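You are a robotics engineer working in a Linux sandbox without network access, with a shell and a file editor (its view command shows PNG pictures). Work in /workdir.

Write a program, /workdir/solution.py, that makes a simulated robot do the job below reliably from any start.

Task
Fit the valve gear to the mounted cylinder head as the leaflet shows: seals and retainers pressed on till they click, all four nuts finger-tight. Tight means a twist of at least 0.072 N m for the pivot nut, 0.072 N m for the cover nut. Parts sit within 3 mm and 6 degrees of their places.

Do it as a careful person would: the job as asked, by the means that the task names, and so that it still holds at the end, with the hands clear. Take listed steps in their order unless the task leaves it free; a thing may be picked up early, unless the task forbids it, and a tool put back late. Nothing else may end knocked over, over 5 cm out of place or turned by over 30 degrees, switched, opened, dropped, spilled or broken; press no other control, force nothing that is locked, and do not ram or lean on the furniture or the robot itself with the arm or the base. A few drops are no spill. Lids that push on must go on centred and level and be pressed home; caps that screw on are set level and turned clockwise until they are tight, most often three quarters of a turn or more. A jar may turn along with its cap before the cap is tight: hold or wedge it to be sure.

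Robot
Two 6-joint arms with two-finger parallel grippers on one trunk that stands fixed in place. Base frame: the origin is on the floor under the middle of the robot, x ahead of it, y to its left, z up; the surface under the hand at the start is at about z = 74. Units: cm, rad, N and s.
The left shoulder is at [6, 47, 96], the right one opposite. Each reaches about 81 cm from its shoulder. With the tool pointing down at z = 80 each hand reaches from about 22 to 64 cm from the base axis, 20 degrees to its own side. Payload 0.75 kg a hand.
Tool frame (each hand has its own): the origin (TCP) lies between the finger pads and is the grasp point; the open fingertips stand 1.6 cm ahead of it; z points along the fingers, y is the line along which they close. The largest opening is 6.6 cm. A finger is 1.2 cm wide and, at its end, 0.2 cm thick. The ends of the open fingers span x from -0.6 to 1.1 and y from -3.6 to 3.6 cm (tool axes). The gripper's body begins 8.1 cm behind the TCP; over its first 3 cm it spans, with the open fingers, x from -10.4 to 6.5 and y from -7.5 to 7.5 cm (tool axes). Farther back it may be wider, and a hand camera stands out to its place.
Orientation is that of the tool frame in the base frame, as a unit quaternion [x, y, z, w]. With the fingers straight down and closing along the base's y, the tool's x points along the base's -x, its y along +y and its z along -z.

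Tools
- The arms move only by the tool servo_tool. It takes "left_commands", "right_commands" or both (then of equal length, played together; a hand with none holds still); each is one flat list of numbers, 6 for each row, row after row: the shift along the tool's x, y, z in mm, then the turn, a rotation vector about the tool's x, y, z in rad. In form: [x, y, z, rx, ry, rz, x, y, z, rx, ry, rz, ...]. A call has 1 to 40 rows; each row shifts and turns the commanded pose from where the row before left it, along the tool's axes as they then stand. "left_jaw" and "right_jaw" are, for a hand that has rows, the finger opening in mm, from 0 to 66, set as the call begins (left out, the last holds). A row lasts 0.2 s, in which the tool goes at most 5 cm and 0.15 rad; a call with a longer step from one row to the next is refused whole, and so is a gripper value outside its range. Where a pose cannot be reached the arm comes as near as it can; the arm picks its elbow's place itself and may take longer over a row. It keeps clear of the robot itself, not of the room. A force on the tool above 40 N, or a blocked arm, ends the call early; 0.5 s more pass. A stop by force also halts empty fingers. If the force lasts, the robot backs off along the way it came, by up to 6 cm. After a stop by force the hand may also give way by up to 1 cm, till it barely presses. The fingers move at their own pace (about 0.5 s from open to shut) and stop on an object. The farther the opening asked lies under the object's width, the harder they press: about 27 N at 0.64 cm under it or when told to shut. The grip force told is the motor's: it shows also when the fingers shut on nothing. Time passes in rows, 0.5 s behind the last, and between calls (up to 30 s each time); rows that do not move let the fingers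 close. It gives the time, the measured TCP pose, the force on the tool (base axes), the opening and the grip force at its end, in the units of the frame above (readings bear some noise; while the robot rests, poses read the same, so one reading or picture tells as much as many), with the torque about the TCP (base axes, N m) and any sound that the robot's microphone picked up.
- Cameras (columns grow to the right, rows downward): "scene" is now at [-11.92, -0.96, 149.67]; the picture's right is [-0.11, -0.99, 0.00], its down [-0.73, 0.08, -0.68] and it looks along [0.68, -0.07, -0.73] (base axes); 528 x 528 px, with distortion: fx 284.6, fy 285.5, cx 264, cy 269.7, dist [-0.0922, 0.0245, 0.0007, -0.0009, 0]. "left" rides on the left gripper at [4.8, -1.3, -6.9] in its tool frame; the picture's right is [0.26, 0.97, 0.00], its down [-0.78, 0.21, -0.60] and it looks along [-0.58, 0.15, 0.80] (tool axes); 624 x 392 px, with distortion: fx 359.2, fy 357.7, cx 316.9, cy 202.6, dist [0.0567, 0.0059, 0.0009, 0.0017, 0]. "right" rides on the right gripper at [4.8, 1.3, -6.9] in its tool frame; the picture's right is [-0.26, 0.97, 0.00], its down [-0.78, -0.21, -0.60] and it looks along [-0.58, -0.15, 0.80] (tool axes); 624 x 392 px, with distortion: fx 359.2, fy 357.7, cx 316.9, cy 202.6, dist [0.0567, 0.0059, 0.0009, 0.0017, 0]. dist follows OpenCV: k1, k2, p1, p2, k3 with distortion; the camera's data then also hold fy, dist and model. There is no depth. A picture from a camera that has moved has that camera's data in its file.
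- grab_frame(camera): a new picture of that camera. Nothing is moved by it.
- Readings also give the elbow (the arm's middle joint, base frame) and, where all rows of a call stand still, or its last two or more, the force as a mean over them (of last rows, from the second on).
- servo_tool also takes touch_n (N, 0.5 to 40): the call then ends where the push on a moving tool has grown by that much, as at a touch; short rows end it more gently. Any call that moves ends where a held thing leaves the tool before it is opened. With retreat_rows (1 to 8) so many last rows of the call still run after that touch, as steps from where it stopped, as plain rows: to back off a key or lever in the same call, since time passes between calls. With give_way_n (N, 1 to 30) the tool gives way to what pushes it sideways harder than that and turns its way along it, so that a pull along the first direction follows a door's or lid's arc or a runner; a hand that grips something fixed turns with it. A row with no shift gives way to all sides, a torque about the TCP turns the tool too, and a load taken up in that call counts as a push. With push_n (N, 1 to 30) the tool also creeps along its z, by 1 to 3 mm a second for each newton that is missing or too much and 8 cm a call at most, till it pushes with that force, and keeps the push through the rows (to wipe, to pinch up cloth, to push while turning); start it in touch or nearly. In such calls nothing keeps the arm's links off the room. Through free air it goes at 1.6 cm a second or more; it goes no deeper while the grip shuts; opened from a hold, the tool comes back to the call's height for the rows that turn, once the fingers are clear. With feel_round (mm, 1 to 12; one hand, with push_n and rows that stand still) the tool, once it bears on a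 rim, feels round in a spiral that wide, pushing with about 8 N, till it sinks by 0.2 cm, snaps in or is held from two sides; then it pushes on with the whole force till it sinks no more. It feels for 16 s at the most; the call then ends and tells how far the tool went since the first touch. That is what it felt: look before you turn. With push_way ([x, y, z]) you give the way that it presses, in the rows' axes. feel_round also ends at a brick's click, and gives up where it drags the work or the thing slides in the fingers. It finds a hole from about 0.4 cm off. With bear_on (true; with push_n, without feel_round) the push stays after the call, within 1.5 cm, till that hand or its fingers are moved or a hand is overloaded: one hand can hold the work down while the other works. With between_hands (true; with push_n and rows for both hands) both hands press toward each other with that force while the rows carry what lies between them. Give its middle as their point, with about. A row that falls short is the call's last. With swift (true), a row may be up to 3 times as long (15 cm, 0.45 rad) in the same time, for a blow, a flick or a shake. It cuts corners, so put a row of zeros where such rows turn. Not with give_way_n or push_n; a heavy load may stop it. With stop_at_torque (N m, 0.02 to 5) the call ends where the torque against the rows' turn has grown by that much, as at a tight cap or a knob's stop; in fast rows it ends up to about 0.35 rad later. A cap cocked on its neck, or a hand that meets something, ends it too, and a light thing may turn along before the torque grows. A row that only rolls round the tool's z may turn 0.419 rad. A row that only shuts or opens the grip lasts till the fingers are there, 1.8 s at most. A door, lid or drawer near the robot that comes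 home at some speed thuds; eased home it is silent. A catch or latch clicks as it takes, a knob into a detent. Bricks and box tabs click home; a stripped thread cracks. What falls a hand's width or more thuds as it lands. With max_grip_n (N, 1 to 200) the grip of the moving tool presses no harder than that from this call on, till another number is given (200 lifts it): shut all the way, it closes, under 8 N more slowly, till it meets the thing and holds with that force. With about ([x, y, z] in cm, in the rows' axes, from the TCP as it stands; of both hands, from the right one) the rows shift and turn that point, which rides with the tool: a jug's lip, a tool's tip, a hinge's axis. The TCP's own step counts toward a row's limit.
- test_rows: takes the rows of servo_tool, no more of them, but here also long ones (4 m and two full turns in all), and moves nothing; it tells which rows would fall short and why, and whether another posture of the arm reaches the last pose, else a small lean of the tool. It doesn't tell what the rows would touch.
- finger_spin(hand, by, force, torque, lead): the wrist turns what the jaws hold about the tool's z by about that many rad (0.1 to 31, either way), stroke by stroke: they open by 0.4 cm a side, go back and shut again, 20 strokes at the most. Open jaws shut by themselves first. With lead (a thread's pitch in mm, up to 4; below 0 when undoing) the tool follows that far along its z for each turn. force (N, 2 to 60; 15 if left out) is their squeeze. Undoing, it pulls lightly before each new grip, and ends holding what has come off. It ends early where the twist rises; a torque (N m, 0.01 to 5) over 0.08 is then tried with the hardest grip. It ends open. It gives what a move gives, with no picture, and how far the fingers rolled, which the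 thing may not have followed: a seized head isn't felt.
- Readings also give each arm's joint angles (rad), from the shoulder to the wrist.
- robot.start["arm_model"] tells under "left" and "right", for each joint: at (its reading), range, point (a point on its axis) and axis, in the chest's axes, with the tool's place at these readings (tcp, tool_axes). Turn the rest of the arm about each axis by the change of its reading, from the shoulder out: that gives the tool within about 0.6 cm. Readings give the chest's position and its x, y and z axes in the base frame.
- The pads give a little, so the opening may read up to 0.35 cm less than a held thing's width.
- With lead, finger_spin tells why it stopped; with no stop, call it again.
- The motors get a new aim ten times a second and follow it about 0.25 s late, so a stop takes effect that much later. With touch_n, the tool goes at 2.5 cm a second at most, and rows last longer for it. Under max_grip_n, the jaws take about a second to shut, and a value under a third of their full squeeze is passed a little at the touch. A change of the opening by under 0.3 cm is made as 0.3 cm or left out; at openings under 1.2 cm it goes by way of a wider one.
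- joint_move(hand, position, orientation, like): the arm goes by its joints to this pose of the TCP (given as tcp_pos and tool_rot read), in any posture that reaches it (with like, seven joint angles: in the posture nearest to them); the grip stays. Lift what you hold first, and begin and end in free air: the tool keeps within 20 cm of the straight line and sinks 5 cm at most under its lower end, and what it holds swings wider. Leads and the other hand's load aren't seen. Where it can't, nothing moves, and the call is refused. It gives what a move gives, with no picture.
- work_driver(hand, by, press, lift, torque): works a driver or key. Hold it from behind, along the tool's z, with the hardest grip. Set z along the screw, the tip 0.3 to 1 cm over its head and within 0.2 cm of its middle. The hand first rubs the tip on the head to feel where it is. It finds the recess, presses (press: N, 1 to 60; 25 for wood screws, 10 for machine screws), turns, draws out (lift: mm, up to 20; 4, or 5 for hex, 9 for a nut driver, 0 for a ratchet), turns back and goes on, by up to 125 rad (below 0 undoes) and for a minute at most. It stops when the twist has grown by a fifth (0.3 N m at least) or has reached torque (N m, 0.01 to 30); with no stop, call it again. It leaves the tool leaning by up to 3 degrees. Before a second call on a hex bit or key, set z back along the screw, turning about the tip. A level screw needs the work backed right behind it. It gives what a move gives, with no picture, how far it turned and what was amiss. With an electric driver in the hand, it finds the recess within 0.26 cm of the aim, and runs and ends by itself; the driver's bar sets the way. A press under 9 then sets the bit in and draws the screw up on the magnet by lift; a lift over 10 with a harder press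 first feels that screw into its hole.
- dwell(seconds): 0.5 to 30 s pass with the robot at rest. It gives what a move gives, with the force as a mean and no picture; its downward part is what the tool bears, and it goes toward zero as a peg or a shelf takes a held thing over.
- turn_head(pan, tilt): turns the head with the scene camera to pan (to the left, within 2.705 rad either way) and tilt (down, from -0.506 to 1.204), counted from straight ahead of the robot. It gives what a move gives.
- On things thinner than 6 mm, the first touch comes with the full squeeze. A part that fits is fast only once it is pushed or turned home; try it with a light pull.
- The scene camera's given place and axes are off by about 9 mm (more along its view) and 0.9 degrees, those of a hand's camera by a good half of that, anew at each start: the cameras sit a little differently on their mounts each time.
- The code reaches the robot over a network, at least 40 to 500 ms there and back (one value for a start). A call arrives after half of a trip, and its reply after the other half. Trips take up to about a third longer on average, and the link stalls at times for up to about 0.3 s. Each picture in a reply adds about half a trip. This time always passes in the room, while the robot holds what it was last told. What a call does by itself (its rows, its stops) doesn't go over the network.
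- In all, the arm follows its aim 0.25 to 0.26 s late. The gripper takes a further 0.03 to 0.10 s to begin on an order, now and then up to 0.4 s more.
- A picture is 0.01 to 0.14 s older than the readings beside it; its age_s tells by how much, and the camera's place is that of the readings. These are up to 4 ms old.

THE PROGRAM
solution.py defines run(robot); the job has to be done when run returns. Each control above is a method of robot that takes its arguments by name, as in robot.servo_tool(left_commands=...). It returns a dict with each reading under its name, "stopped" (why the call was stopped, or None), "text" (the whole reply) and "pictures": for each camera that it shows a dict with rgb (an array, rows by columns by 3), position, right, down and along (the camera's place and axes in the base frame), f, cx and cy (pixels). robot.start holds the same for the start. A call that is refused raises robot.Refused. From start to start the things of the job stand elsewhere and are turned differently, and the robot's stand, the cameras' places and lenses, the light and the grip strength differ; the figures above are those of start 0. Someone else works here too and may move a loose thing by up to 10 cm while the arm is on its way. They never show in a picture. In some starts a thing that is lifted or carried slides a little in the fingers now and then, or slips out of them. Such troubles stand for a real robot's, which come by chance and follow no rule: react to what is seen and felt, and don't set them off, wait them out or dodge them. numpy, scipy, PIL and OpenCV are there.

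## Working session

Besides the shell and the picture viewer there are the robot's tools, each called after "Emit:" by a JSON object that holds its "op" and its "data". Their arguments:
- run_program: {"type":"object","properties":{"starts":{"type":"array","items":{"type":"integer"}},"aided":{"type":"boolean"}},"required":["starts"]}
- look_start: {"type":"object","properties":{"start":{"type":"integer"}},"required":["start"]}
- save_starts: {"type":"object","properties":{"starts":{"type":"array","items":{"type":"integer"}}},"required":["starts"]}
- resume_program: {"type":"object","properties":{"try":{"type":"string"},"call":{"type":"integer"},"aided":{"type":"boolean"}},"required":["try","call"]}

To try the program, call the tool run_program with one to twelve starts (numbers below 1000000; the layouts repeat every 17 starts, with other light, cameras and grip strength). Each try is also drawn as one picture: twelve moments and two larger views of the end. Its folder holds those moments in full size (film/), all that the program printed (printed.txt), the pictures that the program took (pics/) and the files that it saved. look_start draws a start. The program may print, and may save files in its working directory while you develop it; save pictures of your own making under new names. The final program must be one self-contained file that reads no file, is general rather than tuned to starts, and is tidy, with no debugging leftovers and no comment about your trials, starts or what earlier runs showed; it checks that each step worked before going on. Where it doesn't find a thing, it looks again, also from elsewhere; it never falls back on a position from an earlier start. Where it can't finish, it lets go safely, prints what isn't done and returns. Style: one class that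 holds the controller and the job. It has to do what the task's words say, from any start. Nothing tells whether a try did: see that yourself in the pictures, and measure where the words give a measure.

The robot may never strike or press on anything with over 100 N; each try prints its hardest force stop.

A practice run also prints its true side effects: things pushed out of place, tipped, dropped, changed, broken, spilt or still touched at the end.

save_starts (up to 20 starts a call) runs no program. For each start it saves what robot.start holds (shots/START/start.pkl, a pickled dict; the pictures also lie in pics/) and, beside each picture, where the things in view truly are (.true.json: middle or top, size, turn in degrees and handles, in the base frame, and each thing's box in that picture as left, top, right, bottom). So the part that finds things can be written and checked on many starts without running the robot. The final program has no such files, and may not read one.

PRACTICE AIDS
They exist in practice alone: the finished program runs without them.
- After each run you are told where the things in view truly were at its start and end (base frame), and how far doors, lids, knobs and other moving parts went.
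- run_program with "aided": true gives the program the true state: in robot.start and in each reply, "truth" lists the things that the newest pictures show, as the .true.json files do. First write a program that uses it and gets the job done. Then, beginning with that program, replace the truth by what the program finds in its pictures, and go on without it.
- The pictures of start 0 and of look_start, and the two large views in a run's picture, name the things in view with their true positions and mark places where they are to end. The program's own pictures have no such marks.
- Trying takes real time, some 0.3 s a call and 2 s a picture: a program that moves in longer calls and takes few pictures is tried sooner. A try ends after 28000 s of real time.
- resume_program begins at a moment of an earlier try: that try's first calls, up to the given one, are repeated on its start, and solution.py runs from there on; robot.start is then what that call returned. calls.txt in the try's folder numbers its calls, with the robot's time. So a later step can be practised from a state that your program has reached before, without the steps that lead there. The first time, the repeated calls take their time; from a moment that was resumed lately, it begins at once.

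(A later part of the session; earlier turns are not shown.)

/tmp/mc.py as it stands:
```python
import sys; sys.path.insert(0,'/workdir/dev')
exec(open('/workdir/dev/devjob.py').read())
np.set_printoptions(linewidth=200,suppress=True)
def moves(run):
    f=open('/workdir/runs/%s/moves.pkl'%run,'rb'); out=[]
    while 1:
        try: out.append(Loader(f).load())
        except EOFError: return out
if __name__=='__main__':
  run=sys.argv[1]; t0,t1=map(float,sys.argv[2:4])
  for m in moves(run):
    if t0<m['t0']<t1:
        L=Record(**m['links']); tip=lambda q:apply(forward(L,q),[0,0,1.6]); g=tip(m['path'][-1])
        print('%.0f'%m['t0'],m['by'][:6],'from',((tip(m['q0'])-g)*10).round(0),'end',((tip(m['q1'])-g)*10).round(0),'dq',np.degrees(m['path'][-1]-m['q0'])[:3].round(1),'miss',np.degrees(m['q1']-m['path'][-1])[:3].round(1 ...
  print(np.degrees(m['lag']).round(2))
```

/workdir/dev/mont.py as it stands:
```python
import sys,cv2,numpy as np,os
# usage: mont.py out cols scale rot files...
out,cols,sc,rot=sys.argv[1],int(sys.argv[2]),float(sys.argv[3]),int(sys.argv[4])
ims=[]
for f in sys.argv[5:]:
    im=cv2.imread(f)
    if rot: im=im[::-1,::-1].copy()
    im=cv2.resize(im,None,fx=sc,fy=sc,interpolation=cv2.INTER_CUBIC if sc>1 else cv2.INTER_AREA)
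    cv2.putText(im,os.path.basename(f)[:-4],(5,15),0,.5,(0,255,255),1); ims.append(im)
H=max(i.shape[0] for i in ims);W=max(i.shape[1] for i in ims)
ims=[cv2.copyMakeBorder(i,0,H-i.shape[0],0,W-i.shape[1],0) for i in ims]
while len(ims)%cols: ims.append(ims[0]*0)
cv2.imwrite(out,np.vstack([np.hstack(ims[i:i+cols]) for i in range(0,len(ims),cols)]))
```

```bash
cd /workdir && echo == 133; awk '$1>=800 && $1<=1010' runs/055_start133/log.txt | grep -vE "v[0-9]+ (head|spring|seal|retainer|plate|sticks|gasket|cover)" | cut -c1-165 | head -70; echo == 140;  awk '$1>=2077 && $1<=2336' runs/055_start140/log.txt | grep -E "PLAN|TROUBLE|gripped|over|past|down" | cut -c1-150; OMP_NUM_THREADS=1 python3 /tmp/mc.py 055_start134 2290 2335 | cut -c1-150 | head -14
```

```text
== 133
800 #339   v89 rod score 0.63 len 72 sur 0.4 mm [ 0.   0.1 -0. ] deg [ 0.1  0.  -0.1]
800 #339     swung score 0.63 len 72 [ 0.   0.1 -0. ] [ 0.1  0.  -0.1]
800 #339   v88 rod score 0.67 len 82 sur 1.1 mm [-2.  -0.6 -0.4] deg [ 0.  -0.1  0. ]
800 #339     swung score 0.67 len 82 [-2.  -0.6 -0.4] [ 0.  -0.1  0. ]
800 #339     crossed 0.63 0.67 82.02 [-1.37 -0.32  0.96  0.05 -0.05 -0.28]
823 #347   v90 rod score 0.66 len 75 sur 1.3 mm [ 0.6 -0.8 -0.5] deg [-0.3 -0.1 -0.4]
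823 #347     swung score 0.66 len 75 [ 0.6 -0.8 -0.5] [-0.3 -0.1 -0.4]
823 #347    finds [('cover nut', 0.93, 0)]
823 #347 explored right 116.14 {'pivot nut': 1}
826 #349   v91 rod score 0.75 len 75 sur 0.9 mm [-0.1  0.   0. ] deg [0.2 0.2 0.1]
826 #349     swung score 0.75 len 75 [-0.1  0.   0. ] [0.2 0.2 0.1]
826 #349    finds [('cover nut', 0.95, 0)]
826 #349 explored right 112.96 {'pivot nut': 1}
830 #351   v92 rod score 0.67 len 74 sur 1.0 mm [ 0.1 -0.1 -0.1] deg [-0.1 -0.  -0.2]
830 #351     swung score 0.75 len 62 [-3.1 -5.2 -8.4] [-4.3  2.   0.3]
830 #351    finds [('pivot nut', 0.94, 0), ('cover nut', 0.92, 0)]
830 #351 explored right 106.66 {}
830 #351   after TRUE [8.5 1.  0. ] yaw -58 tilt 0 expected [7.66 0.43]
830 #351   shove option 4.5 -67 0.91 3.68
830 #351   shove option 6.0 -67 0.91 1.93
830 #351 SHOVE pivot nut inf [ 58.3 -16.6] [ 1.62 -3.82  0.  ] right rod 10.1 False
830 #351   before TRUE [8.5 1.  0. ] yaw -58 tilt 0
865 #353   v93 rod score 0.50 len 60 sur 0.9 mm [ 1.5 -0.9 -0. ] deg [-0.5 -0.8 -0. ]
865 #353   v93 rod score 0.58 len 43 sur 2.2 mm [18.6  7.5  3.4] deg [  4.5 -11.    0.2]
865 #353     swung score 0.58 len 43 [18.6  7.5  3.4] [  4.5 -11.    0.2]
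865 #353   v93 pivot nut score 0.75 len 36 sur 0.3 mm [ 0.4 -0.3 -1.4] deg [-1.3  0.1  2.2]
865 #353 WATCH 0.29 0.12
870 #356   v95 rod score 0.60 len 44 sur 0.3 mm [-0.6 -0.5 -0.2] deg [-0.3  0.3 -0. ]
870 #356     swung score 0.60 len 44 [-0.6 -0.5 -0.2] [-0.3  0.3 -0. ]
870 #356   v94 rod score 0.30 len 47 sur 4.6 mm [-12.8  -3.2  -3.3] deg [-1.9  3.7  0.2]
870 #356   v94 rod score 0.39 len 51 sur 6.1 mm [-27.2 -15.4  -6.6] deg [-2.8  2.   0.1]
870 #356   v94 rod score 0.51 len 50 sur 6.7 mm [-23.2 -11.7 -26.5] deg [-1.5  1.1  0. ]
870 #356     swung score 0.51 len 50 [-23.2 -11.7 -26.5] [-1.5  1.1  0. ]
870 #356     crossed 0.34 0.51 50.09 [-23.11 -11.66 -26.59  -1.43   1.02   0.02]
870 #356 TROUBLE a pose is out of reach
870 #356 CHECKPOINT t01 call 356
876 #360   v96 rod score 0.47 len 41 sur 1.9 mm [ 4.   3.6 -0.2] deg [ 1.5 -1.9 -1.2]
876 #360   v96 rod score 0.48 len 44 sur 1.0 mm [ 4.3  3.6 -1.4] deg [ 0.9 -0.8 -0.4]
876 #360   v96 rod score 0.50 len 38 sur 1.4 mm [ 5.7  4.2 -6.1] deg [ 1.4 -1.8 -0.3]
876 #360     swung score 0.47 len 41 [ 4.   3.6 -0.2] [ 1.5 -1.9 -1.2]
888 #363   v97 rod score 0.25 len 31 sur 1.6 mm [ 2.3 -4.2 -0.7] deg [-1.9 -1.1 -0.2]
888 #363   v97 rod score 0.25 len 29 sur 4.0 mm [-5.6 40.1 17.7] deg [16.6  2.   0.6]
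888 #363   v97 rod score 0.42 len 25 sur 1.7 mm [-0.2  0.7  0. ] deg [-2.8 -0.3  0.9]
888 #363     swung score 0.42 len 25 [-0.2  0.7  0. ] [-2.8 -0.3  0.9]
888 #363   v97 stand score 0.96 len 33 sur 0.2 mm [ 0.1 -0.1  0.1] deg [0. 0. 0.]
890 #364 WATCH 0.3 0.11
894 #366   v98 stand score 0.87 len 117 sur 1.1 mm [ 1.3 -0.5  0.1] deg [ 0.6 -0.7  0.1]
894 #367   v99 rod score 0.44 len 31 sur 0.6 mm [ 0.2 -0.6 -0.1] deg [-0.2 -0.2  0.2]
894 #367   v99 rod score 0.31 len 32 sur 2.3 mm [-2.9 15.1 10.2] deg [7.6 0.9 1.2]
894 #367   v99 rod score 0.35 len 30 sur 1.6 mm [ 1.2 20.2  8.9] deg [ 9.1 -0.6  0.5]
894 #367     swung score 0.44 len 31 [ 0.2 -0.6 -0.1] [-0.2 -0.2  0.2]
894 #367   v99 stand score 0.96 len 36 sur 0.5 mm [-0.2 -0.2 -0. ] deg [ 0.1 -0.1  0.1]
894 #367   v98 rod score 0.27 len 89 sur 1.3 mm [-0.1  1.2 -0.8] deg [-0.7  0.3 -0. ]
894 #367   v98 rod score 0.48 len 93 sur 5.1 mm [ 0.1 13.5 11.5] deg [-2.8  0.1 -0. ]
894 #367   v98 rod score 0.42 len 90 sur 2.9 mm [ 0.4 23.9  2.4] deg [ 3.9 -0.1  0.2]
894 #367     swung score 0.48 len 93 [ 0.1 13.5 11.5] [-2.8  0.1 -0. ]
899 #371     over 3.40 mm [-0.2 -0.4] z 3.62 deg [-0.1  0.1  0.2] F [ 0. -0. -3.] w 0.49
915 #375   v100 stand score 0.87 len 112 sur 0.9 mm [ 1.2 -0.2 -0.6] deg [ 0.5 -0.7  0. ]
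915 #376   v101 rod score 0.40 len 30 sur 0.4 mm [ 0.3 -0.2 -0.1] deg [-0.1 -0.2  0.2]
915 #376   v101 rod score 0.32 len 35 sur 2.9 mm [-2.6 18.7 15. ] deg [9.8 0.7 0.8]
915 #376   v101 rod score 0.49 len 36 sur 5.5 mm [ -4.5 -31.9   3.7] deg [-5.3  1.4  2.5]
915 #376     swung score 0.61 len 49 [ -2.9 -15.    0.8] [4.4 0.3 2.6]
915 #376   v101 stand score 0.87 len 46 sur 0.4 mm [-0.  -0.  -0.2] deg [ 0.1 -0.2  0.1]
915 #376   v100 rod score 0.40 len 63 sur 3.8 mm [ 1.6 16.   2.3] deg [ 7.4 -0.5  0.1]
915 #376   v100 rod score 0.26 len 62 sur 1.0 mm [-0.2  0.4 -0.3] deg [ 2.3 -0.   0.1]
915 #376   v100 rod score 0.45 len 64 sur 8.9 mm [ -0.8 -65.9  -3.9] deg [-8.8 -1.3  0.1]
915 #376     swung score 0.40 len 63 [ 1.6 16.   2.3] [ 7.4 -0.5  0.1]
915 #376     past mm [ -5.1 -16.3] z 2.59 deg [4.3 0.8 2.5] F [ 3.  4. -3.] w 0.49 TRUE [-9.9 18.2  5. ] yaw -139 tilt 20
918 #378   v102 stand score 0.87 len 115 sur 0.9 mm [ 1.1 -0.1 -0.6] deg [ 0.5 -0.7  0.1]
918 #379   v103 rod score 0.59 len 52 sur 0.6 mm [ 0.1 -0.8 -0.1] deg [-0.3 -0.1  0.1]
== 140
2077 #909 PLAN gasket [56.58 -8.61] right t40 A c9.8 at[ 3.4 -4.6] h20>16 
2101 #919 gripped gasket 0.68 22.5
2124 #932     over 16.00 mm [-0.7 -0.3] z 16.83 deg [2.9 0.1 0.2] F [-2. -2.  0.] w 0.61 TRUE [-5.1  0.  17.2] yaw 2 tilt 13
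2129 #936 TROUBLE the gasket does not show between the fingers
2157 #947 PLAN gasket [ 53.72 -14.58] right t40 B c6.7 at[ 3.4 -4.6] h76>16 
2177 #957 gripped gasket 0.65 7.5
2190 #961 TROUBLE a pose is out of reach
2216 #971 PLAN gasket [ 53.75 -12.63] right t40 B c6.8 at[ 4.5 -3.5] h121>76 
2231 #980 gripped gasket 0.65 26.8
2251 #989     over 16.00 mm [ 0.  -0.3] z 16.52 deg [ 0.1  0.  -0. ] F [-3. -6.  0.] w 0.65 TRUE [-4.9 -0.1 16.6] yaw 0 tilt 0
2254 #993     past mm [-0.6 -0.3] z 15.73 deg [-0.6 -0.3 -0. ] F [-3. -2.  1.] w 0.65 TRUE [-5.   0.  15.7] yaw 0 tilt 0
2267 #998     over 16.00 mm [ 0.1 -0.5] z 16.38 deg [-0.  -0.2 -0. ] F [-1. -1.  1.] w 0.61 TRUE [-5.  -0.3 16.3] yaw -3 tilt 2
2270 #1002     past mm [-1.3 -1. ] z 16.0 deg [-0.3 -4.9 -2.7] F [-2. -0.  4.] w 0.61 TRUE [-5.1 -0.1 16.1] yaw -3 tilt 5
2283 #1008     over 16.00 mm [ 0.1 -0.5] z 16.56 deg [ 0.1 -0.3  0.3] F [-6. -7.  0.] w 0.61 TRUE [-4.9 -0.2 16.5] yaw 0 tilt 0
2286 #1012     past mm [-0.1 -0.1] z 15.83 deg [ 0.5 -3.4  0.8] F [3. 2. 4.] w 0.61 TRUE [-4.9  0.  15.9] yaw 1 tilt 4
2297 #1017     over 16.00 mm [0.  0.7] z 16.06 deg [-0.1  0.1 -0. ] F [-7. -8.  1.] w 0.61 TRUE [-4.9 -0.1 16. ] yaw 0 tilt 0
2300 #1021     past mm [-0.2 -0.5] z 15.44 deg [-0.2 -2.   0.2] F [1. 1. 2.] w 0.61 TRUE [-4.9  0.  15.5] yaw 0 tilt 2
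2306 #1024     down mm [-0.5  0.2] z 14.62 deg [ 0.4 -0.   0.1] F [-10. -10.  -0.] w 0.61 TRUE [-4.9  0.  14.7] yaw 0 tilt 0
2311 #1027     down mm [0.  0.2] z 13.56 deg [ 0.1 -0.2  0.2] F [2. 2. 3.] w 0.61 TRUE [-4.9  0.  13.6] yaw 0 tilt 0
2316 #1030     down mm [-0.8  0.1] z 12.45 deg [-0.2  0.   0.1] F [-1. -0.  1.] w 0.61 TRUE [-5.   0.  12.5] yaw 0 tilt 0
2321 #1033     down mm [-0.3  0.3] z 11.48 deg [ 0.  -0.3  0.2] F [1. 1. 2.] w 0.61 TRUE [-4.9  0.  11.5] yaw 0 tilt 0
2335 #1038 PLAN cover [57.5  36.89] left t20 B c0.6 at[0. 0.] h64>1 
2291 pick from [ 2. 10. 55.] end [ 4. -1.  2.] dq [-1.   5.6 -0.4] miss [ 0.2  0.3 -1.1] lead [-0.1 -1.1  0.4] way [-1.  1. -1.]
2294 pick from [ 4. -1. 11.] end [ 1. -1. -0.] dq [-0.2  0.6  0.8] miss [-0.1  0.1 -0.2] lead [-0.2 -1.1  1.2] way [-1.  1.  1.]
2295 settle from [ 1. -1.  4.] end [-0.  0. -2.] dq [0.1 0.3 0.2] miss [-0.   0.2 -0.1] lead [ 0.2 -1.1  1.2] way [1. 1. 1.]
2296 settle from [-0.  0. -2.] end [-1.  3. -2.] dq [ 0.  -0.2  0.1] miss [ 0.2  0.4 -0.5] lead [ 0.2 -3.9  1.2] way [ 1. -1.  1.]
2297 settle from [-1.  3. -2.] end [ 2. -2.  3.] dq [-0.2 -0.4  0.5] miss [-0.  -0.2 -0. ] lead [-0.3 -4.3  1.6] way [-1. -1.  1.]
2304 recove from [ -0.  -6. -54.] end [ 2. -1. -1.] dq [ 0.4 -5.8  0.8] miss [ 0.1  1.2 -2.2] lead [ 0.2 -3.8  0.5] way [ 1. -1. -1.]
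2306 travel from [  -2.    1. -141.] end [ 0. -1. -2.] dq [-11.9 -18.6  16.4] miss [ 0.   0.7 -1. ] lead [-0.1 -3.6  1.2] way [-1. -1.  1.]
2311 travel from [  6. -13. 132.] end [2. 0. 2.] dq [13.8 12.  -4.4] miss [-0.1 -0.2 -0.1] lead [ 0.2 -1.5  1. ] way [ 1.  1. -1.]
2321 pick from [ 3. 13. 56.] end [ 0. -1.  1.] dq [-1.   6.9 -2.3] miss [-0.  -0.4  0.7] lead [-0.1 -1.4  1.1] way [-1.  1. -1.]
2325 pick from [ 0. -1. 10.] end [-1.  1.  0.] dq [ 0.   1.4 -0.9] miss [ 0.1 -0.2  0.4] lead [ 0.2 -1.3  0.9] way [ 1.  1. -1.]
2326 settle from [-1.  1.  4.] end [ 1. -1.  1.] dq [-0.1  0.6 -0.4] miss [ 0.  -0.1 -0.1] lead [-0.1 -1.3  0.8] way [-1.  1. -1.]
2327 settle from [ 1. -1.  1.] end [-2.  1. -2.] dq [-0.   0.1  0.1] miss [-0.   0.1  0.2] lead [ 0.  -1.2  1.5] way [-0.  1.  1.]
2328 settle from [-2.  1. -2.] end [2. 1. 3.] dq [ 0.  -0.1 -0.2] miss [ 0.1 -0.6  0.6] lead [ 0.2 -3.9  0.8] way [ 1. -1. -1.]
2335 recove from [ -0.  -8. -54.] end [0. 1. 0.] dq [ 0.5 -6.3  1.7] miss [ 0.1 -0.1  0.1] lead [ 0.2 -3.9  1.5] way [ 1. -1.  1.]
```

```bash
cd /workdir && grep -n "def in_hand" -A92 src/f_see.py; awk '$1>=918 && $1<=1350' runs/055_start133/log.txt | grep -E "PLAN|TROUBLE|gripped|over|past|SHOVE|PASS|after|DONE" | cut -c1-150; python3 dev/mont.py /tmp/m.png 3 0.55 0 runs/055_start133/v09[2-7].jpg
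```

```text
15:    def in_hand(self, view):
16-        """Finds how the held thing lies between the fingers; tells whether the picture shows it."""
17-        held, tool = view.arm.holds, self.tool(view.arm, view.q)
18-        found = self.find_held(view, tool, held)
19-        if found.score > 0.35:
20-            held.place, held.seen = inv(tool) @ found.pose, True
21-        return found.score > 0.35
22-
23-    def find_held(self, view, tool, held, play=0.0):
24-        """The best fit of a thing between a tool's fingers; play is the covariance of that tool's place in the view."""
25-        thing, scale, best = held.thing, min(held.thing.form.radius, 2), None
26-        thing.pose = tool @ held.place
27-        carry = carried_to(thing.pose[:3, 3], apply(tool, [0, 0, 1.4]))
28-        usual = (0.1, 1.5) if not (thing.name == "rod" and thing.base) else (0.03, 1.0) if held.seen else (0.1, 0.3)
29-        for shift, swing in (usual, (0.4, 6.0), (0.5, 15.0)):
30-            spread = np.r_[shift, 0.03, shift, np.array([0.5, swing, 0.5]) * DEG * scale]
31-            found = self.search(view, thing, carry @ spread_along(tool, spread) @ carry.T + play)
32-            if best is None or found.score > best.score + 0.08:
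33-                best = found
34-            if best.score > (0.6 if swing < 2 else 0.5) and best.surprise < 3:
35-                break
36-        if thing.name == "gasket":
37-            return self.rolled(view, tool, thing, best.pose, play)
38-        return self.swung(view, tool, thing, best, play) if thing.name == "rod" else best
39-
40-    def rolled(self, view, tool, gasket, place, play):
41-        """The gasket may also roll about the bar by which it is held: the fit that explains most edges."""
42-        tip, normal, others = apply(tool, [0, 0, 1.5]), place[:3, 2], self.blockers(view, gasket)
43-        bar = unit(np.cross(tool[:3, 1], normal))
44-        axes, carry = np.c_[bar, np.cross(normal, bar), normal], carried_to(place[:3, 3], tip)
45-        cover = carry @ spread_along(axes, [0.15, 0.03, 0.1, 6 * DEG, 3 * DEG, 1 * DEG]) @ carry.T + play
46-        swings = [turn(axes @ [roll, pitch, 0] * DEG) for roll in range(-15, 16, 3) for pitch in (-3, 0, 3)]
47-        fits = [fit(view, gasket.form, place, cover, others, 6, pose(tip - swing @ tip, axes=swing) @ place, 6) for swing in swings]
48-        return max(fits, key=lambda f: (f.score - 0.5) * f.length - 0.3 * f.surprise ** 2)
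49-
50-    def swung(self, view, tool, rod, found, play):
51-        """A rod's foot may have swung aside while its top looks the same: the fit that explains clearly more edges."""
52-        top, others = apply(found.pose, 10.75 * UP), self.blockers(view, rod)
53-        carry = carried_to(found.pose[:3, 3], top)
54-        cover = carry @ spread_along(tool, [0.15, 0.03, 0.15, 0.7 * DEG, 10 * DEG, 0.7 * DEG]) @ carry.T + play
55-        swings = [turn(tool[:3, 1] * angle * DEG) for angle in np.arange(-24, 24.1, 1.5)]
56-        fits = [fit(view, rod.form, found.pose, cover, others, 5, pose(top - swing @ top, axes=swing) @ found.pose, 6)
57-                for swing in swings]
58-        return max([found, *fits], key=lambda f: (f.score + 0.08 * (f is found) - 0.45) * min(f.length, 60))
59-
60-    @staticmethod
61-    def weight_of(view, info, place):
62-        """What a fit tells of how a part stands to the head, whose own distance the view leaves in doubt."""
63-        ray = np.r_[unit(place[:3, 3] - view.pose[:3, 3]), 0, 0, 0]
64-        noise = np.diag(np.repeat([0.03, 0.3 * DEG], 3) ** 2) + np.outer(ray, ray) * 0.2 ** 2
65-        return info - info @ np.linalg.solve(info + np.linalg.inv(noise), info)
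66-
67-    def watch(self, arm):
68-        """The other hand's view of this one at work, with the camera's pose in the frame of the base; None if it fails."""
69-        view, tool = self.look(self.partner(arm)), self.tool(arm)
70-        view.held += [(fingers_form(round(arm.opening, 1), True), inv(view.pose) @ tool),
71-                      (arm.holds.thing.form, inv(view.pose) @ tool @ arm.holds.place)]
72-        found = self.sight(view, arm.holds.base, 0.45)
73-        if found:
74-            view.eye, view.held = inv(found.pose) @ view.pose, view.held[:2]
75-        return found and view
76-
77-    def cross_check(self, own, other):
78-        """Joins what both hands' cameras show of a held part; tells whether the other one's view helped."""
79-        held, tool, spread = own.arm.holds, self.tool(own.arm), np.repeat([0.3, 2 * DEG], 3)
80-        other.pose, own.held = held.frame @ other.eye, own.held[:1]
81-        second = self.find_held(other, tool, held, np.diag(spread ** 2 / 5))
82-        if second.score < 0.5 or second.length < 20:
83-            return False
84-        first = fit(own, held.thing.form, second.pose, spread, self.blockers(own, held.thing), 5)
85-        rows = [(self.weight_of(view, found.info, second.pose), step_between(second.pose, found.measured))
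86-                for view, found in ((own, first), (other, second)) if found.score > 0.45]
87-        step = np.linalg.solve(np.diag(spread ** -2.0) + sum(w for w, _ in rows), sum(w @ miss for w, miss in rows))
88-        self.note("    crossed", first.score, second.score, second.length, step_between(tool @ held.place, nudged(second.pose, step)) * np.repeat([10, 1 / DEG], 3))
89-        held.place = inv(tool) @ nudged(second.pose, step)
90-        return True
91-
92-    def find_mount(self, arm, views):
93-        """Finds the camera's place on the hand from the fingertips' outlines; tells whether they fit."""
94-        cover = spread_along(arm.mount, [0.7, 0.7, 1.2, *[0.6 * DEG] * 3])
95-        across, along = np.linspace(-2.4, 2.4, 7), np.linspace(-2.8, 2.8, 15)
96-        places = [pose(arm.mount[:3, :3] @ shift) for shift in itertools.product(across, across, along)]
97-        shown = [(Record(**{**vars(view), "pose": arm.mount, "held": []}), fingers_form(round(view.opening, 2)))
98-                 for view in views]
99-        starts = [fit(view, form, np.eye(4), cover, start=start).pose
100-                  for view, form in shown[-3:] for start in sweep(view, form, places, 22, keep=8)]
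101-        fits = max(([fit(view, form, np.eye(4), cover, reach=5, start=start) for view, form in shown] for start in starts),
102-                   key=lambda row: sum(f.score for f in row))
103-        self.note("fingers", np.array([f.score for f in fits]), np.array([f.pose[2, 3] for f in fits]))
104-        if np.mean([f.score for f in fits]) < (0.6 if len(views) < 6 else 0.53):
105-            return False
106-        info = np.linalg.inv(cover) + sum(f.info for f in fits)
107-        step = np.linalg.solve(info, sum(f.info @ step_between(np.eye(4), f.measured) for f in fits))
918 #379 TROUBLE a pose is out of reach
943 #392     over 3.40 mm [-0.4 -0.6] z 3.74 deg [0.  0.  0.1] F [-2. -3.  1.] w 0.49
960 #397     past mm [-0.3  0. ] z 2.77 deg [ 0.1 -0.2 -0.4] F [ 5.  9. -0.] w 0.49 TRUE [-9.6 20.   4.6] yaw -4 tilt 1
968 #401 SHOVE pivot nut inf [ 58.32 -16.69] [ 1.62 -3.82  0.  ] right rod 10.0 False
1004 #404   v110 cover score 0.74 len 188 sur 0.9 mm [ 0.7  1.  -0.8] deg [ 0.5 -0.2 -0.3]
1010 #410 gripped rod 0.49 28.2
1045 #425    finds [('cover nut', 0.99, 0), ('pivot nut', 0.71, 0)]
1060 #431    finds [('sticks', 0.83, 0), ('cover nut', 0.95, 0)]
1070 #433   after TRUE [10.1 -1.8  0. ] yaw -52 tilt 0 expected [8.39 0.99]
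1096 #442     over 3.40 mm [-0.1 -0.6] z 3.83 deg [0.  0.2 0.1] F [ 8. 10. -0.] w 0.49
1112 #447     past mm [0.9 1.3] z 2.55 deg [ 0.7 -0.6 -0.3] F [ 2.  4. -2.] w 0.49 TRUE [-9.5 20.   2.5] yaw -1 tilt 1
1120 #451 SHOVE cover nut inf [58.49 -6.49] [-1.42  3.36  0.  ] right rod 30.0 False
1156 #454   v126 cover score 0.68 len 243 sur 0.7 mm [ 0.8  0.7 -1.1] deg [ 0.4 -0.2 -0.2]
1163 #460 gripped rod 0.49 28.0
1168 #463   v128 cover nut score 0.00 len 0 sur 0.0 mm [0. 0. 0.] deg [0. 0. 0.]
1195 #474    finds [('cover nut', 0.9, 0), ('cover nut', 0.88, 0), ('pivot nut', 0.56, 0)]
1195 #474   after TRUE [ 7.7 13.4  0. ] yaw -3 tilt 0 expected [ 8.58 11.19]
1195 #474 SHOVE cover nut inf [57.43 -4.23] [-1.62  3.82  0.  ] right rod 31.5 False
1235 #477   v132 cover nut score 0.00 len 0 sur 0.0 mm [0. 0. 0.] deg [0. 0. 0.]
1263 #488    finds [('cover', 0.82, 0), ('rocker', 1.01, 0), ('cover nut', 0.83, 0)]
1263 #488   after TRUE [ 6.8 16.1  0. ] yaw -11 tilt 0 expected [ 6.15 16.62]
1263 #489 PASS ON rod 0.31
1313 #499     over 9.50 mm [ 0.1 -0.2] z 9.77 deg [-0.1 -0.1 -0.1] F [-3. -2.  1.] w 0.49
1316 #503     past mm [ 0.1 -0. ] z 9.08 deg [-0.2 -0.2  0.2] F [12.  5.  0.] w 0.49 TRUE [2.9 2.2 9.1] yaw 61 tilt 0
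1319 #504     over 8.40 mm [ 0.  -0.6] z 8.71 deg [-0.1  0.1  0.1] F [-3. -1. -0.] w 0.49
1327 #508     past mm [-1.2 -0.5] z 7.8 deg [0.4 0.1 0.2] F [-8. -3. -1.] w 0.49 TRUE [2.8 2.2 7.9] yaw 59 tilt 0
1347 #518 DONE rod TRUE [2.8 2.1 1.6] yaw 59 tilt 0
1347 #518 PLAN rod [40.17  6.25] right t20 A c0.7 at[0.1 0.1] h60>120 
```

View /tmp/m.png

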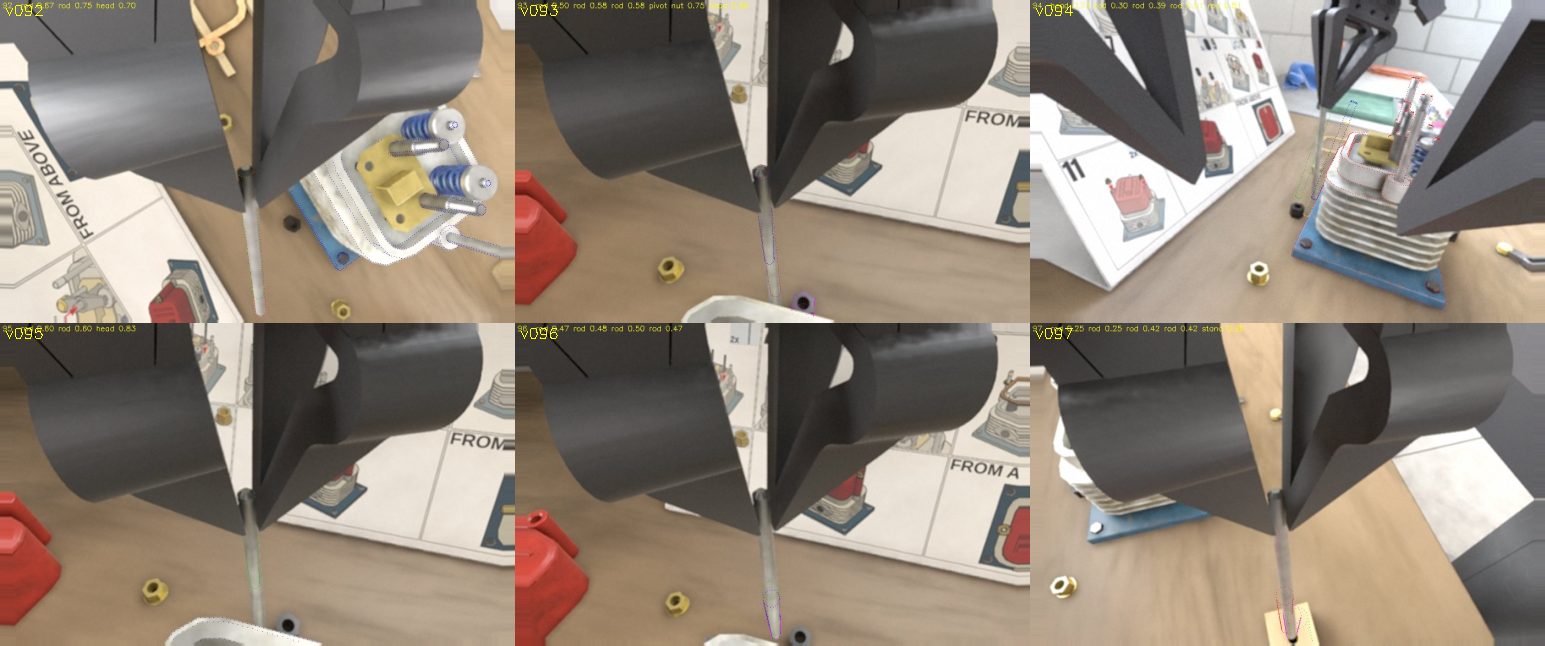

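```bash
cd /workdir && wc -l src/*.py && cat src/e_drive.py
```

```text
   193 src/a_geom.py
   209 src/b_view.py
   259 src/c_parts.py
    87 src/d_arm.py
   280 src/e_drive.py
   242 src/f_see.py
   545 src/g_plan.py
   473 src/h_act.py
   358 src/i_find.py
   185 src/j_job.py
  2831 total


# ----------------------------------------------------------------------------- the job

# A joint trails its command by bias + way * play + load * sag + way * |load| * drag (degrees, N m).
LAG = np.array([[0, 0.14, 0, 0], [0, 0.45, -0.13, 0.06], [0, 0.42, -0.05, 0], [0, 0.15, -0.6, 0], [0, 0.2, -0.3, 0],
                [0, 0.12, 0, 0]]) * DEG
LAG_SPREAD = np.array([[0.1, 0.05, 0, 0], [0.4, 0.25, 0.04, 0.03], [0.3, 0.2, 0.06, 0.02], [0.15, 0.05, 0.3, 0],
                       [0.2, 0.08, 0.3, 0], [0.2, 0.05, 0, 0]]) * DEG
LAG_NOISE = np.array([0.06, 0.1, 0.13, 0.12, 0.13, 0.14]) * DEG
COMMAND_NOISE = np.repeat([0.07, 0.15 * DEG], 3)
GIVE = np.array([0.33, 0.33, 0.3, 0.6, 0.55, 1.0]) * DEG
SHOULDER = 12.9  # a shoulder lifts by a degree a row for each N m that its load stays below this

# What the readings miss: six joint offsets, three joints' bending, the base's place, the hand's seat.
ERROR_SPREAD = np.r_[np.array([1.2, 1.2, 1.5, 4, 4, 5, 0.05, 0.1, 0.3]) * DEG, [0.15] * 3, [0.08] * 3, [0.3 * DEG] * 3]
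BENDING = [1, 2, 4]


class Trouble(Exception):
    """A step did not go as planned."""


SETBACKS = (Trouble, ValueError, LookupError, cv2.error)


class ValveGearJob:
    """Drives both arms by their cameras and fits the valve gear, part by part."""

    def __init__(self, robot):
        self.robot, self.reply, self.sounds = robot, robot.start, []
        self.forms = part_forms()
        self.clouds = {name: cloud_of(form) for name, form in self.forms.items()}
        self.shell = cloud_of(shape(fingers_form(6.6, True).solids[-4:]), 1.5)
        self.things, self.sightings, self.seats, self.head = [], [], assembly(None), None
        self.shunned, self.tried = collections.Counter(), None
        self.lost_at, self.dropped, self.barren = None, set(), []
        self.arms = [self.new_arm(name, 18 * k) for k, name in enumerate(("left", "right"))]
        self.belief = np.diag(np.tile(ERROR_SPREAD, 2) ** 2)
        self.take_in(robot.start)

    def new_arm(self, name, first):
        start = self.robot.start
        links = links_of(start["arm_model"][name], np.array(start["chest position"]))
        mount = inv(self.read_pose(start, name)) @ view_of(start["pictures"][name]).read
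        return Record(name=name, links=links, side=np.sign(links.shoulder[1]), mount=mount, error=np.zeros(18),
                      slots=np.arange(first, first + 18), lag=LAG.copy(), lag_cover=[np.diag(s ** 2) for s in LAG_SPREAD],
                      aim=None, command=None, way=np.zeros(6), synced=False, holds=None, parked=False, bench=np.array([150.0, 120.0, 84.0]))

    def partner(self, arm):
        return next(other for other in self.arms if other is not arm)

    # ------------------------------------------------------------------------ readings

    @staticmethod
    def read_pose(reply, name):
        return pose(reply[name + "_tcp_pos"], axes=Rotation.from_quat(reply[name + "_tool_rot"]).as_matrix())

    def call(self, control, **arguments):
        try:
            reply = getattr(self.robot, control)(**arguments)
        except self.robot.Refused as refusal:
            raise Trouble(f"the robot refused a call ({refusal})") from refusal
        self.take_in(reply)
        return reply

    def take_in(self, reply):
        self.reply = reply
        self.sounds += [word for word in ("click", "snap", "thud", "crack") if word in reply["text"]]
        weights = np.repeat([100, 700], 3)
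        for arm in self.arms:
            q = np.array(reply[arm.name + "_joint angles"])[JOINTS] * arm.links.signs
            miss = step_between(forward(arm.links, q), self.read_pose(reply, arm.name)) * weights
            rates = jacobian_of(arm.links, q) * weights[:, None]
            arm.q = q + np.linalg.solve(rates.T @ rates + np.eye(6) * 1500 ** 2, rates.T @ miss)
            arm.opening, arm.squeeze = reply[arm.name + "_grip_width"], reply[arm.name + "_finger_force"]
            arm.force = np.array(reply.get(arm.name + "_mean force", reply[arm.name + "_contact_force"]))

    # ------------------------------------------------------------- where the hands truly are

    @staticmethod
    def joint_error(arm, q):
        error = arm.error[:6].copy()
        error[BENDING] += arm.error[6:9] * weight_on(arm.links, q)[BENDING]
        return error

    def tool(self, arm, q=None):
        q = arm.q if q is None else q
        place = shifted(forward(arm.links, q + self.joint_error(arm, q)), arm.error[9:12])
        return place @ nudged(np.eye(4), arm.error[12:])

    def joints_for(self, arm, tool):
        """The joint readings at which the tool truly has this pose, or None if there are none."""
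        q = inverse(arm.links, shifted(tool @ inv(nudged(np.eye(4), arm.error[12:])), -arm.error[9:12]))
        if q is not None:
            q = wrap(q - self.joint_error(arm, q - arm.error[:6]))
            if np.all((q > arm.links.limits[:, 0] + 0.02) & (q < arm.links.limits[:, 1] - 0.02)) and q[2] > 0.33:
                return q
        return None

    def joints_near(self, arm, tool):
        """Like joints_for, but leans the tool a little about its fingertips where that brings it within reach."""
        tip = apply(tool, [0, 0, 1.6])
        for angle in np.arange(0, 7, 1.5) * DEG:
            for axis in np.vstack([np.eye(3), -np.eye(3)]):
                swing = turn(axis * angle)
                q = self.joints_for(arm, pose(tip - swing @ tip, axes=swing) @ tool)
                if q is not None:
                    return q
        return None

    def error_rates(self, arm, q, point):
        """How a pose seen at this point moves with each of the arm's errors."""
        tool, points, axes = forward(arm.links, q + self.joint_error(arm, q), True)
        joints = np.vstack([np.cross(axes, point - points).T, axes.T])
        return np.c_[joints, (joints * weight_on(arm.links, q))[:, BENDING], np.eye(6)[:, :3],
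                     carried_to(point, tool[:3, 3]) @ np.kron(np.eye(2), tool[:3, :3])]

    # ------------------------------------------------------------------------- motion

    @staticmethod
    def lag_terms(arm, q, way):
        load = weight_on(arm.links, q)
        return np.c_[np.ones(6), way, load, way * np.abs(load)]

    def lag_at(self, arm, q, way):
        return np.sum(arm.lag * self.lag_terms(arm, q, way), 1)

    def resting_aim(self, arm):
        """The joint commands under which the arm stays where it is."""
        return arm.q + self.lag_at(arm, arm.q, np.zeros(6))

    @staticmethod
    def doubt_lag(arm):
        for cover, noise in zip(arm.lag_cover, LAG_NOISE):
            cover[0, 0] += (4 * noise) ** 2

    def learn_lag(self, arm, distance):
        """After a move through free air, updates how far each joint trails its command."""
        terms = self.lag_terms(arm, arm.q, arm.way)
        noise = LAG_NOISE ** 2 + np.linalg.pinv(jacobian_of(arm.links, arm.q)) ** 2 @ COMMAND_NOISE ** 2
        for j, cover in enumerate(arm.lag_cover):
            cover[0, 0] += (LAG_NOISE[j] * (0.2 + 0.04 * min(distance, 25))) ** 2
            if abs(arm.way[j]) > 0.95:
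                gain = cover @ terms[j] / (terms[j] @ cover @ terms[j] + noise[j])
                arm.lag[j] += gain * np.clip(arm.aim[j] - arm.q[j] - arm.lag[j] @ terms[j], -1.5 * DEG, 1.5 * DEG)
                cover -= np.outer(gain, terms[j] @ cover)
        arm.lag[:, 1] = arm.lag[:, 1].clip(0.3 * LAG[:, 1], 2.5 * LAG[:, 1])

    def sync(self, arm, q=None):
        """Commands the arm by an absolute pose, so that its command is known exactly again."""
        q = self.resting_aim(arm) if q is None else q
        place, arm.synced = forward(arm.links, q), True
        self.call("joint_move", hand=arm.name, position=place[:3, 3].tolist(),
                  orientation=Rotation.from_matrix(place[:3, :3]).as_quat().tolist(),
                  like=np.insert(q * arm.links.signs, 2, 0).tolist())
        arm.aim, arm.command = q, place

    def send(self, arm, aims, opening=None, **options):
        """Plays joint commands, a row each; tells whether they ran through."""
        rows = []
        for aim in aims:
            start, goal = arm.command, forward(arm.links, aim)
            step = step_between(start, goal)
            count = int(max(norm(step[:3]) / 4.8, norm(step[3:]) / 0.145)) + 1
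            for k in range(count):
                rest = inv(arm.command) @ nudged(start, step * (k + 1) / count)
                shift, swing = np.round(rest[:3, 3], 2), np.round(turn_vector(rest), 3)
                rows.append([*shift * 10, *swing])
                arm.command = arm.command @ pose(shift, axes=turn(swing))
        if opening is not None:
            options[arm.name + "_jaw"] = float(np.clip(opening * 10, 0, 66))
        arm.aim, arm.parked = aims[-1], False
        for first in range(0, len(rows), 40):
            reply = self.call("servo_tool", **{arm.name + "_commands": np.ravel(rows[first:first + 40]).tolist()}, **options)
            stopped = reply["stopped"] or "commanded pose" in reply["text"] or "out of reach" in reply["text"]
            if stopped:
                arm.aim, arm.synced = self.resting_aim(arm), False
                arm.command = forward(arm.links, arm.aim)
                self.doubt_lag(arm)
            if arm.holds and ("left the tool" in reply["text"] or arm.opening < 0.4 * arm.holds.hold.width):
                self.tried = None
                raise Trouble(f"the {arm.holds.thing.name} has left the fingers")
            if stopped:
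                return False
        return True

    def glide(self, arm, path, speed=4.0, free=True, push=None, pause=0, **options):
        """Moves through joint waypoints, leading each joint by its lag; speed is in cm a row."""
        path = np.array([arm.q, *path])
        poses = [forward(arm.links, q) for q in path]
        steps = np.array([step_between(a, b) for a, b in zip(poses, poses[1:])])
        spare = SHOULDER - np.abs([weight_on(arm.links, q)[1] for q in path[1:]])
        spare -= 1.5 * bool(arm.holds and arm.holds.thing.name == "cover")
        lengths = np.max([np.linalg.norm(steps[:, :3], axis=1), np.linalg.norm(steps[:, 3:], axis=1) * 28,
                          np.abs(np.diff(path, axis=0)).max(1) * 24,
                          -np.diff(path[:, 1]) / DEG / np.maximum(spare, 0.25) * speed], 0)
        marks = np.r_[0, np.cumsum(lengths + 1e-9)]
        count = int(marks[-1] / speed + (2.5 if marks[-1] > 2 * speed else 1.0))
        pace = np.minimum(np.minimum(np.arange(count) + 0.6, count - np.arange(count) - 0.4), 2)
        middle, edge = self.lag_at(arm, arm.q, np.zeros(6)), self.lag_at(arm, arm.q, np.ones(6))
        moving = np.ptp(path, axis=0) > 0.35 * LAG_NOISE
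        way, last, aims = ((arm.aim - arm.q - middle) / (edge - middle)).clip(-1, 1), arm.q, []
        for mark in np.cumsum(pace) / pace.sum() * marks[-1]:
            q = np.array([np.interp(mark, marks, column) for column in path.T])
            way, last, lead = (way + (q - last) / (0.2 * LAG_NOISE)).clip(-1, 1) * moving, q, 0
            if push is not None:
                lead = GIVE * (jacobian_of(arm.links, q)[:3].T @ push) / 100
                way = (lead / (0.1 * DEG)).clip(-1, 1)
            aims.append(q + self.lag_at(arm, q, way) + lead)
        arm.way = way
        done = self.send(arm, [arm.aim] * pause + aims, **options)
        if free and push is None:
            if not done:
                raise Trouble("the arm was stopped on its way")
            self.learn_lag(arm, marks[-1])
        return done

    def line(self, arm, goals, start=None):
        """Joint waypoints along straight lines through the tool poses, or None if they leave the reach."""
        here, path = self.tool(arm) if start is None else start, []
        for goal in goals:
            step = step_between(here, goal)
            count = int(max(norm(step[:3]) / 1.0, norm(step[3:]) / 0.1)) + 1
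            path += [self.joints_near(arm, blend(here, goal, (k + 1) / count)) for k in range(count)]
            here = goal
        if any(q is None for q in path) or np.abs(np.diff([path[0], *path], axis=0)).max() > 0.8:
            return None
        return path

    def slide(self, arm, *goals, speed=1.5, **options):
        path = self.line(arm, goals)
        if path is None:
            raise Trouble("a pose is out of reach")
        return self.glide(arm, path, speed, **options)

    def wiggle(self, arm, goal, radius, loops):
        """Moves to a pose while the wrist draws small circles."""
        end, count = self.joints_near(arm, goal), 8 * loops
        if end is None:
            raise Trouble("a pose is out of reach")
        path, angles = np.linspace(arm.q, end, count + 1)[1:], np.arange(1, count + 1) * math.pi / 4
        swing = radius / arm.links.hand * np.minimum(np.minimum(angles / 4, (angles[-1] - angles) / 2), 1)
        path[:, 3] += swing * np.sin(angles) / max(math.sin(end[4]), 0.4)
        path[:, 4] += swing * np.cos(angles)
        return self.glide(arm, path, max(radius, norm(step_between(self.tool(arm), goal)[:3]) / count), free=False)

    def settle(self, arm, goal, across, height, point=(0, 0, 1.4), turned=1.2 * DEG, tries=5, free=True):
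        """Corrects the tool till a point that rides with it lies where the goal has it, asking less with each try."""
        lag, misses = arm.lag.copy(), []
        for count in range(tries + 1):
            here, slack = self.tool(arm), 1.25 ** count
            miss = apply(goal, point) - apply(here, point)
            misses.append(norm(miss))
            if count >= 3 and misses[-1] > max(0.8 * misses[0], 0.35):
                arm.lag = lag
                if free and misses[-1] > 0.55:
                    raise Trouble("something holds the hand back")
                return
            if count == tries or max(norm(miss[:2]) / across, abs(miss[2]) / height,
                                     norm(step_between(here, goal)[3:]) / turned) < slack:
                return
            end = self.joints_near(arm, goal)
            if count and misses[-1] > 0.25 * slack and end is not None:
                arm.lag[:, 0] += 0.7 * (end - arm.q).clip(-1.5 * DEG, 1.5 * DEG)
                self.doubt_lag(arm)
            self.slide(arm, goal, speed=0.6, free=free)

    def grip(self, arm, opening, rows=3, **options):
        """Sets the fingers while the arm stays where it is."""
        aim, arm.way = self.resting_aim(arm) if arm.way.any() else arm.aim, np.zeros(6)
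        return self.send(arm, [aim] * rows, opening, **options)

    def shut(self, arm, force):
        """Closes the fingers with this force, and waits till they stand still."""
        for _ in range(8):
            was = arm.opening
            self.grip(arm, 0, 4, max_grip_n=force)
            if was - arm.opening < 0.03:
                break
```

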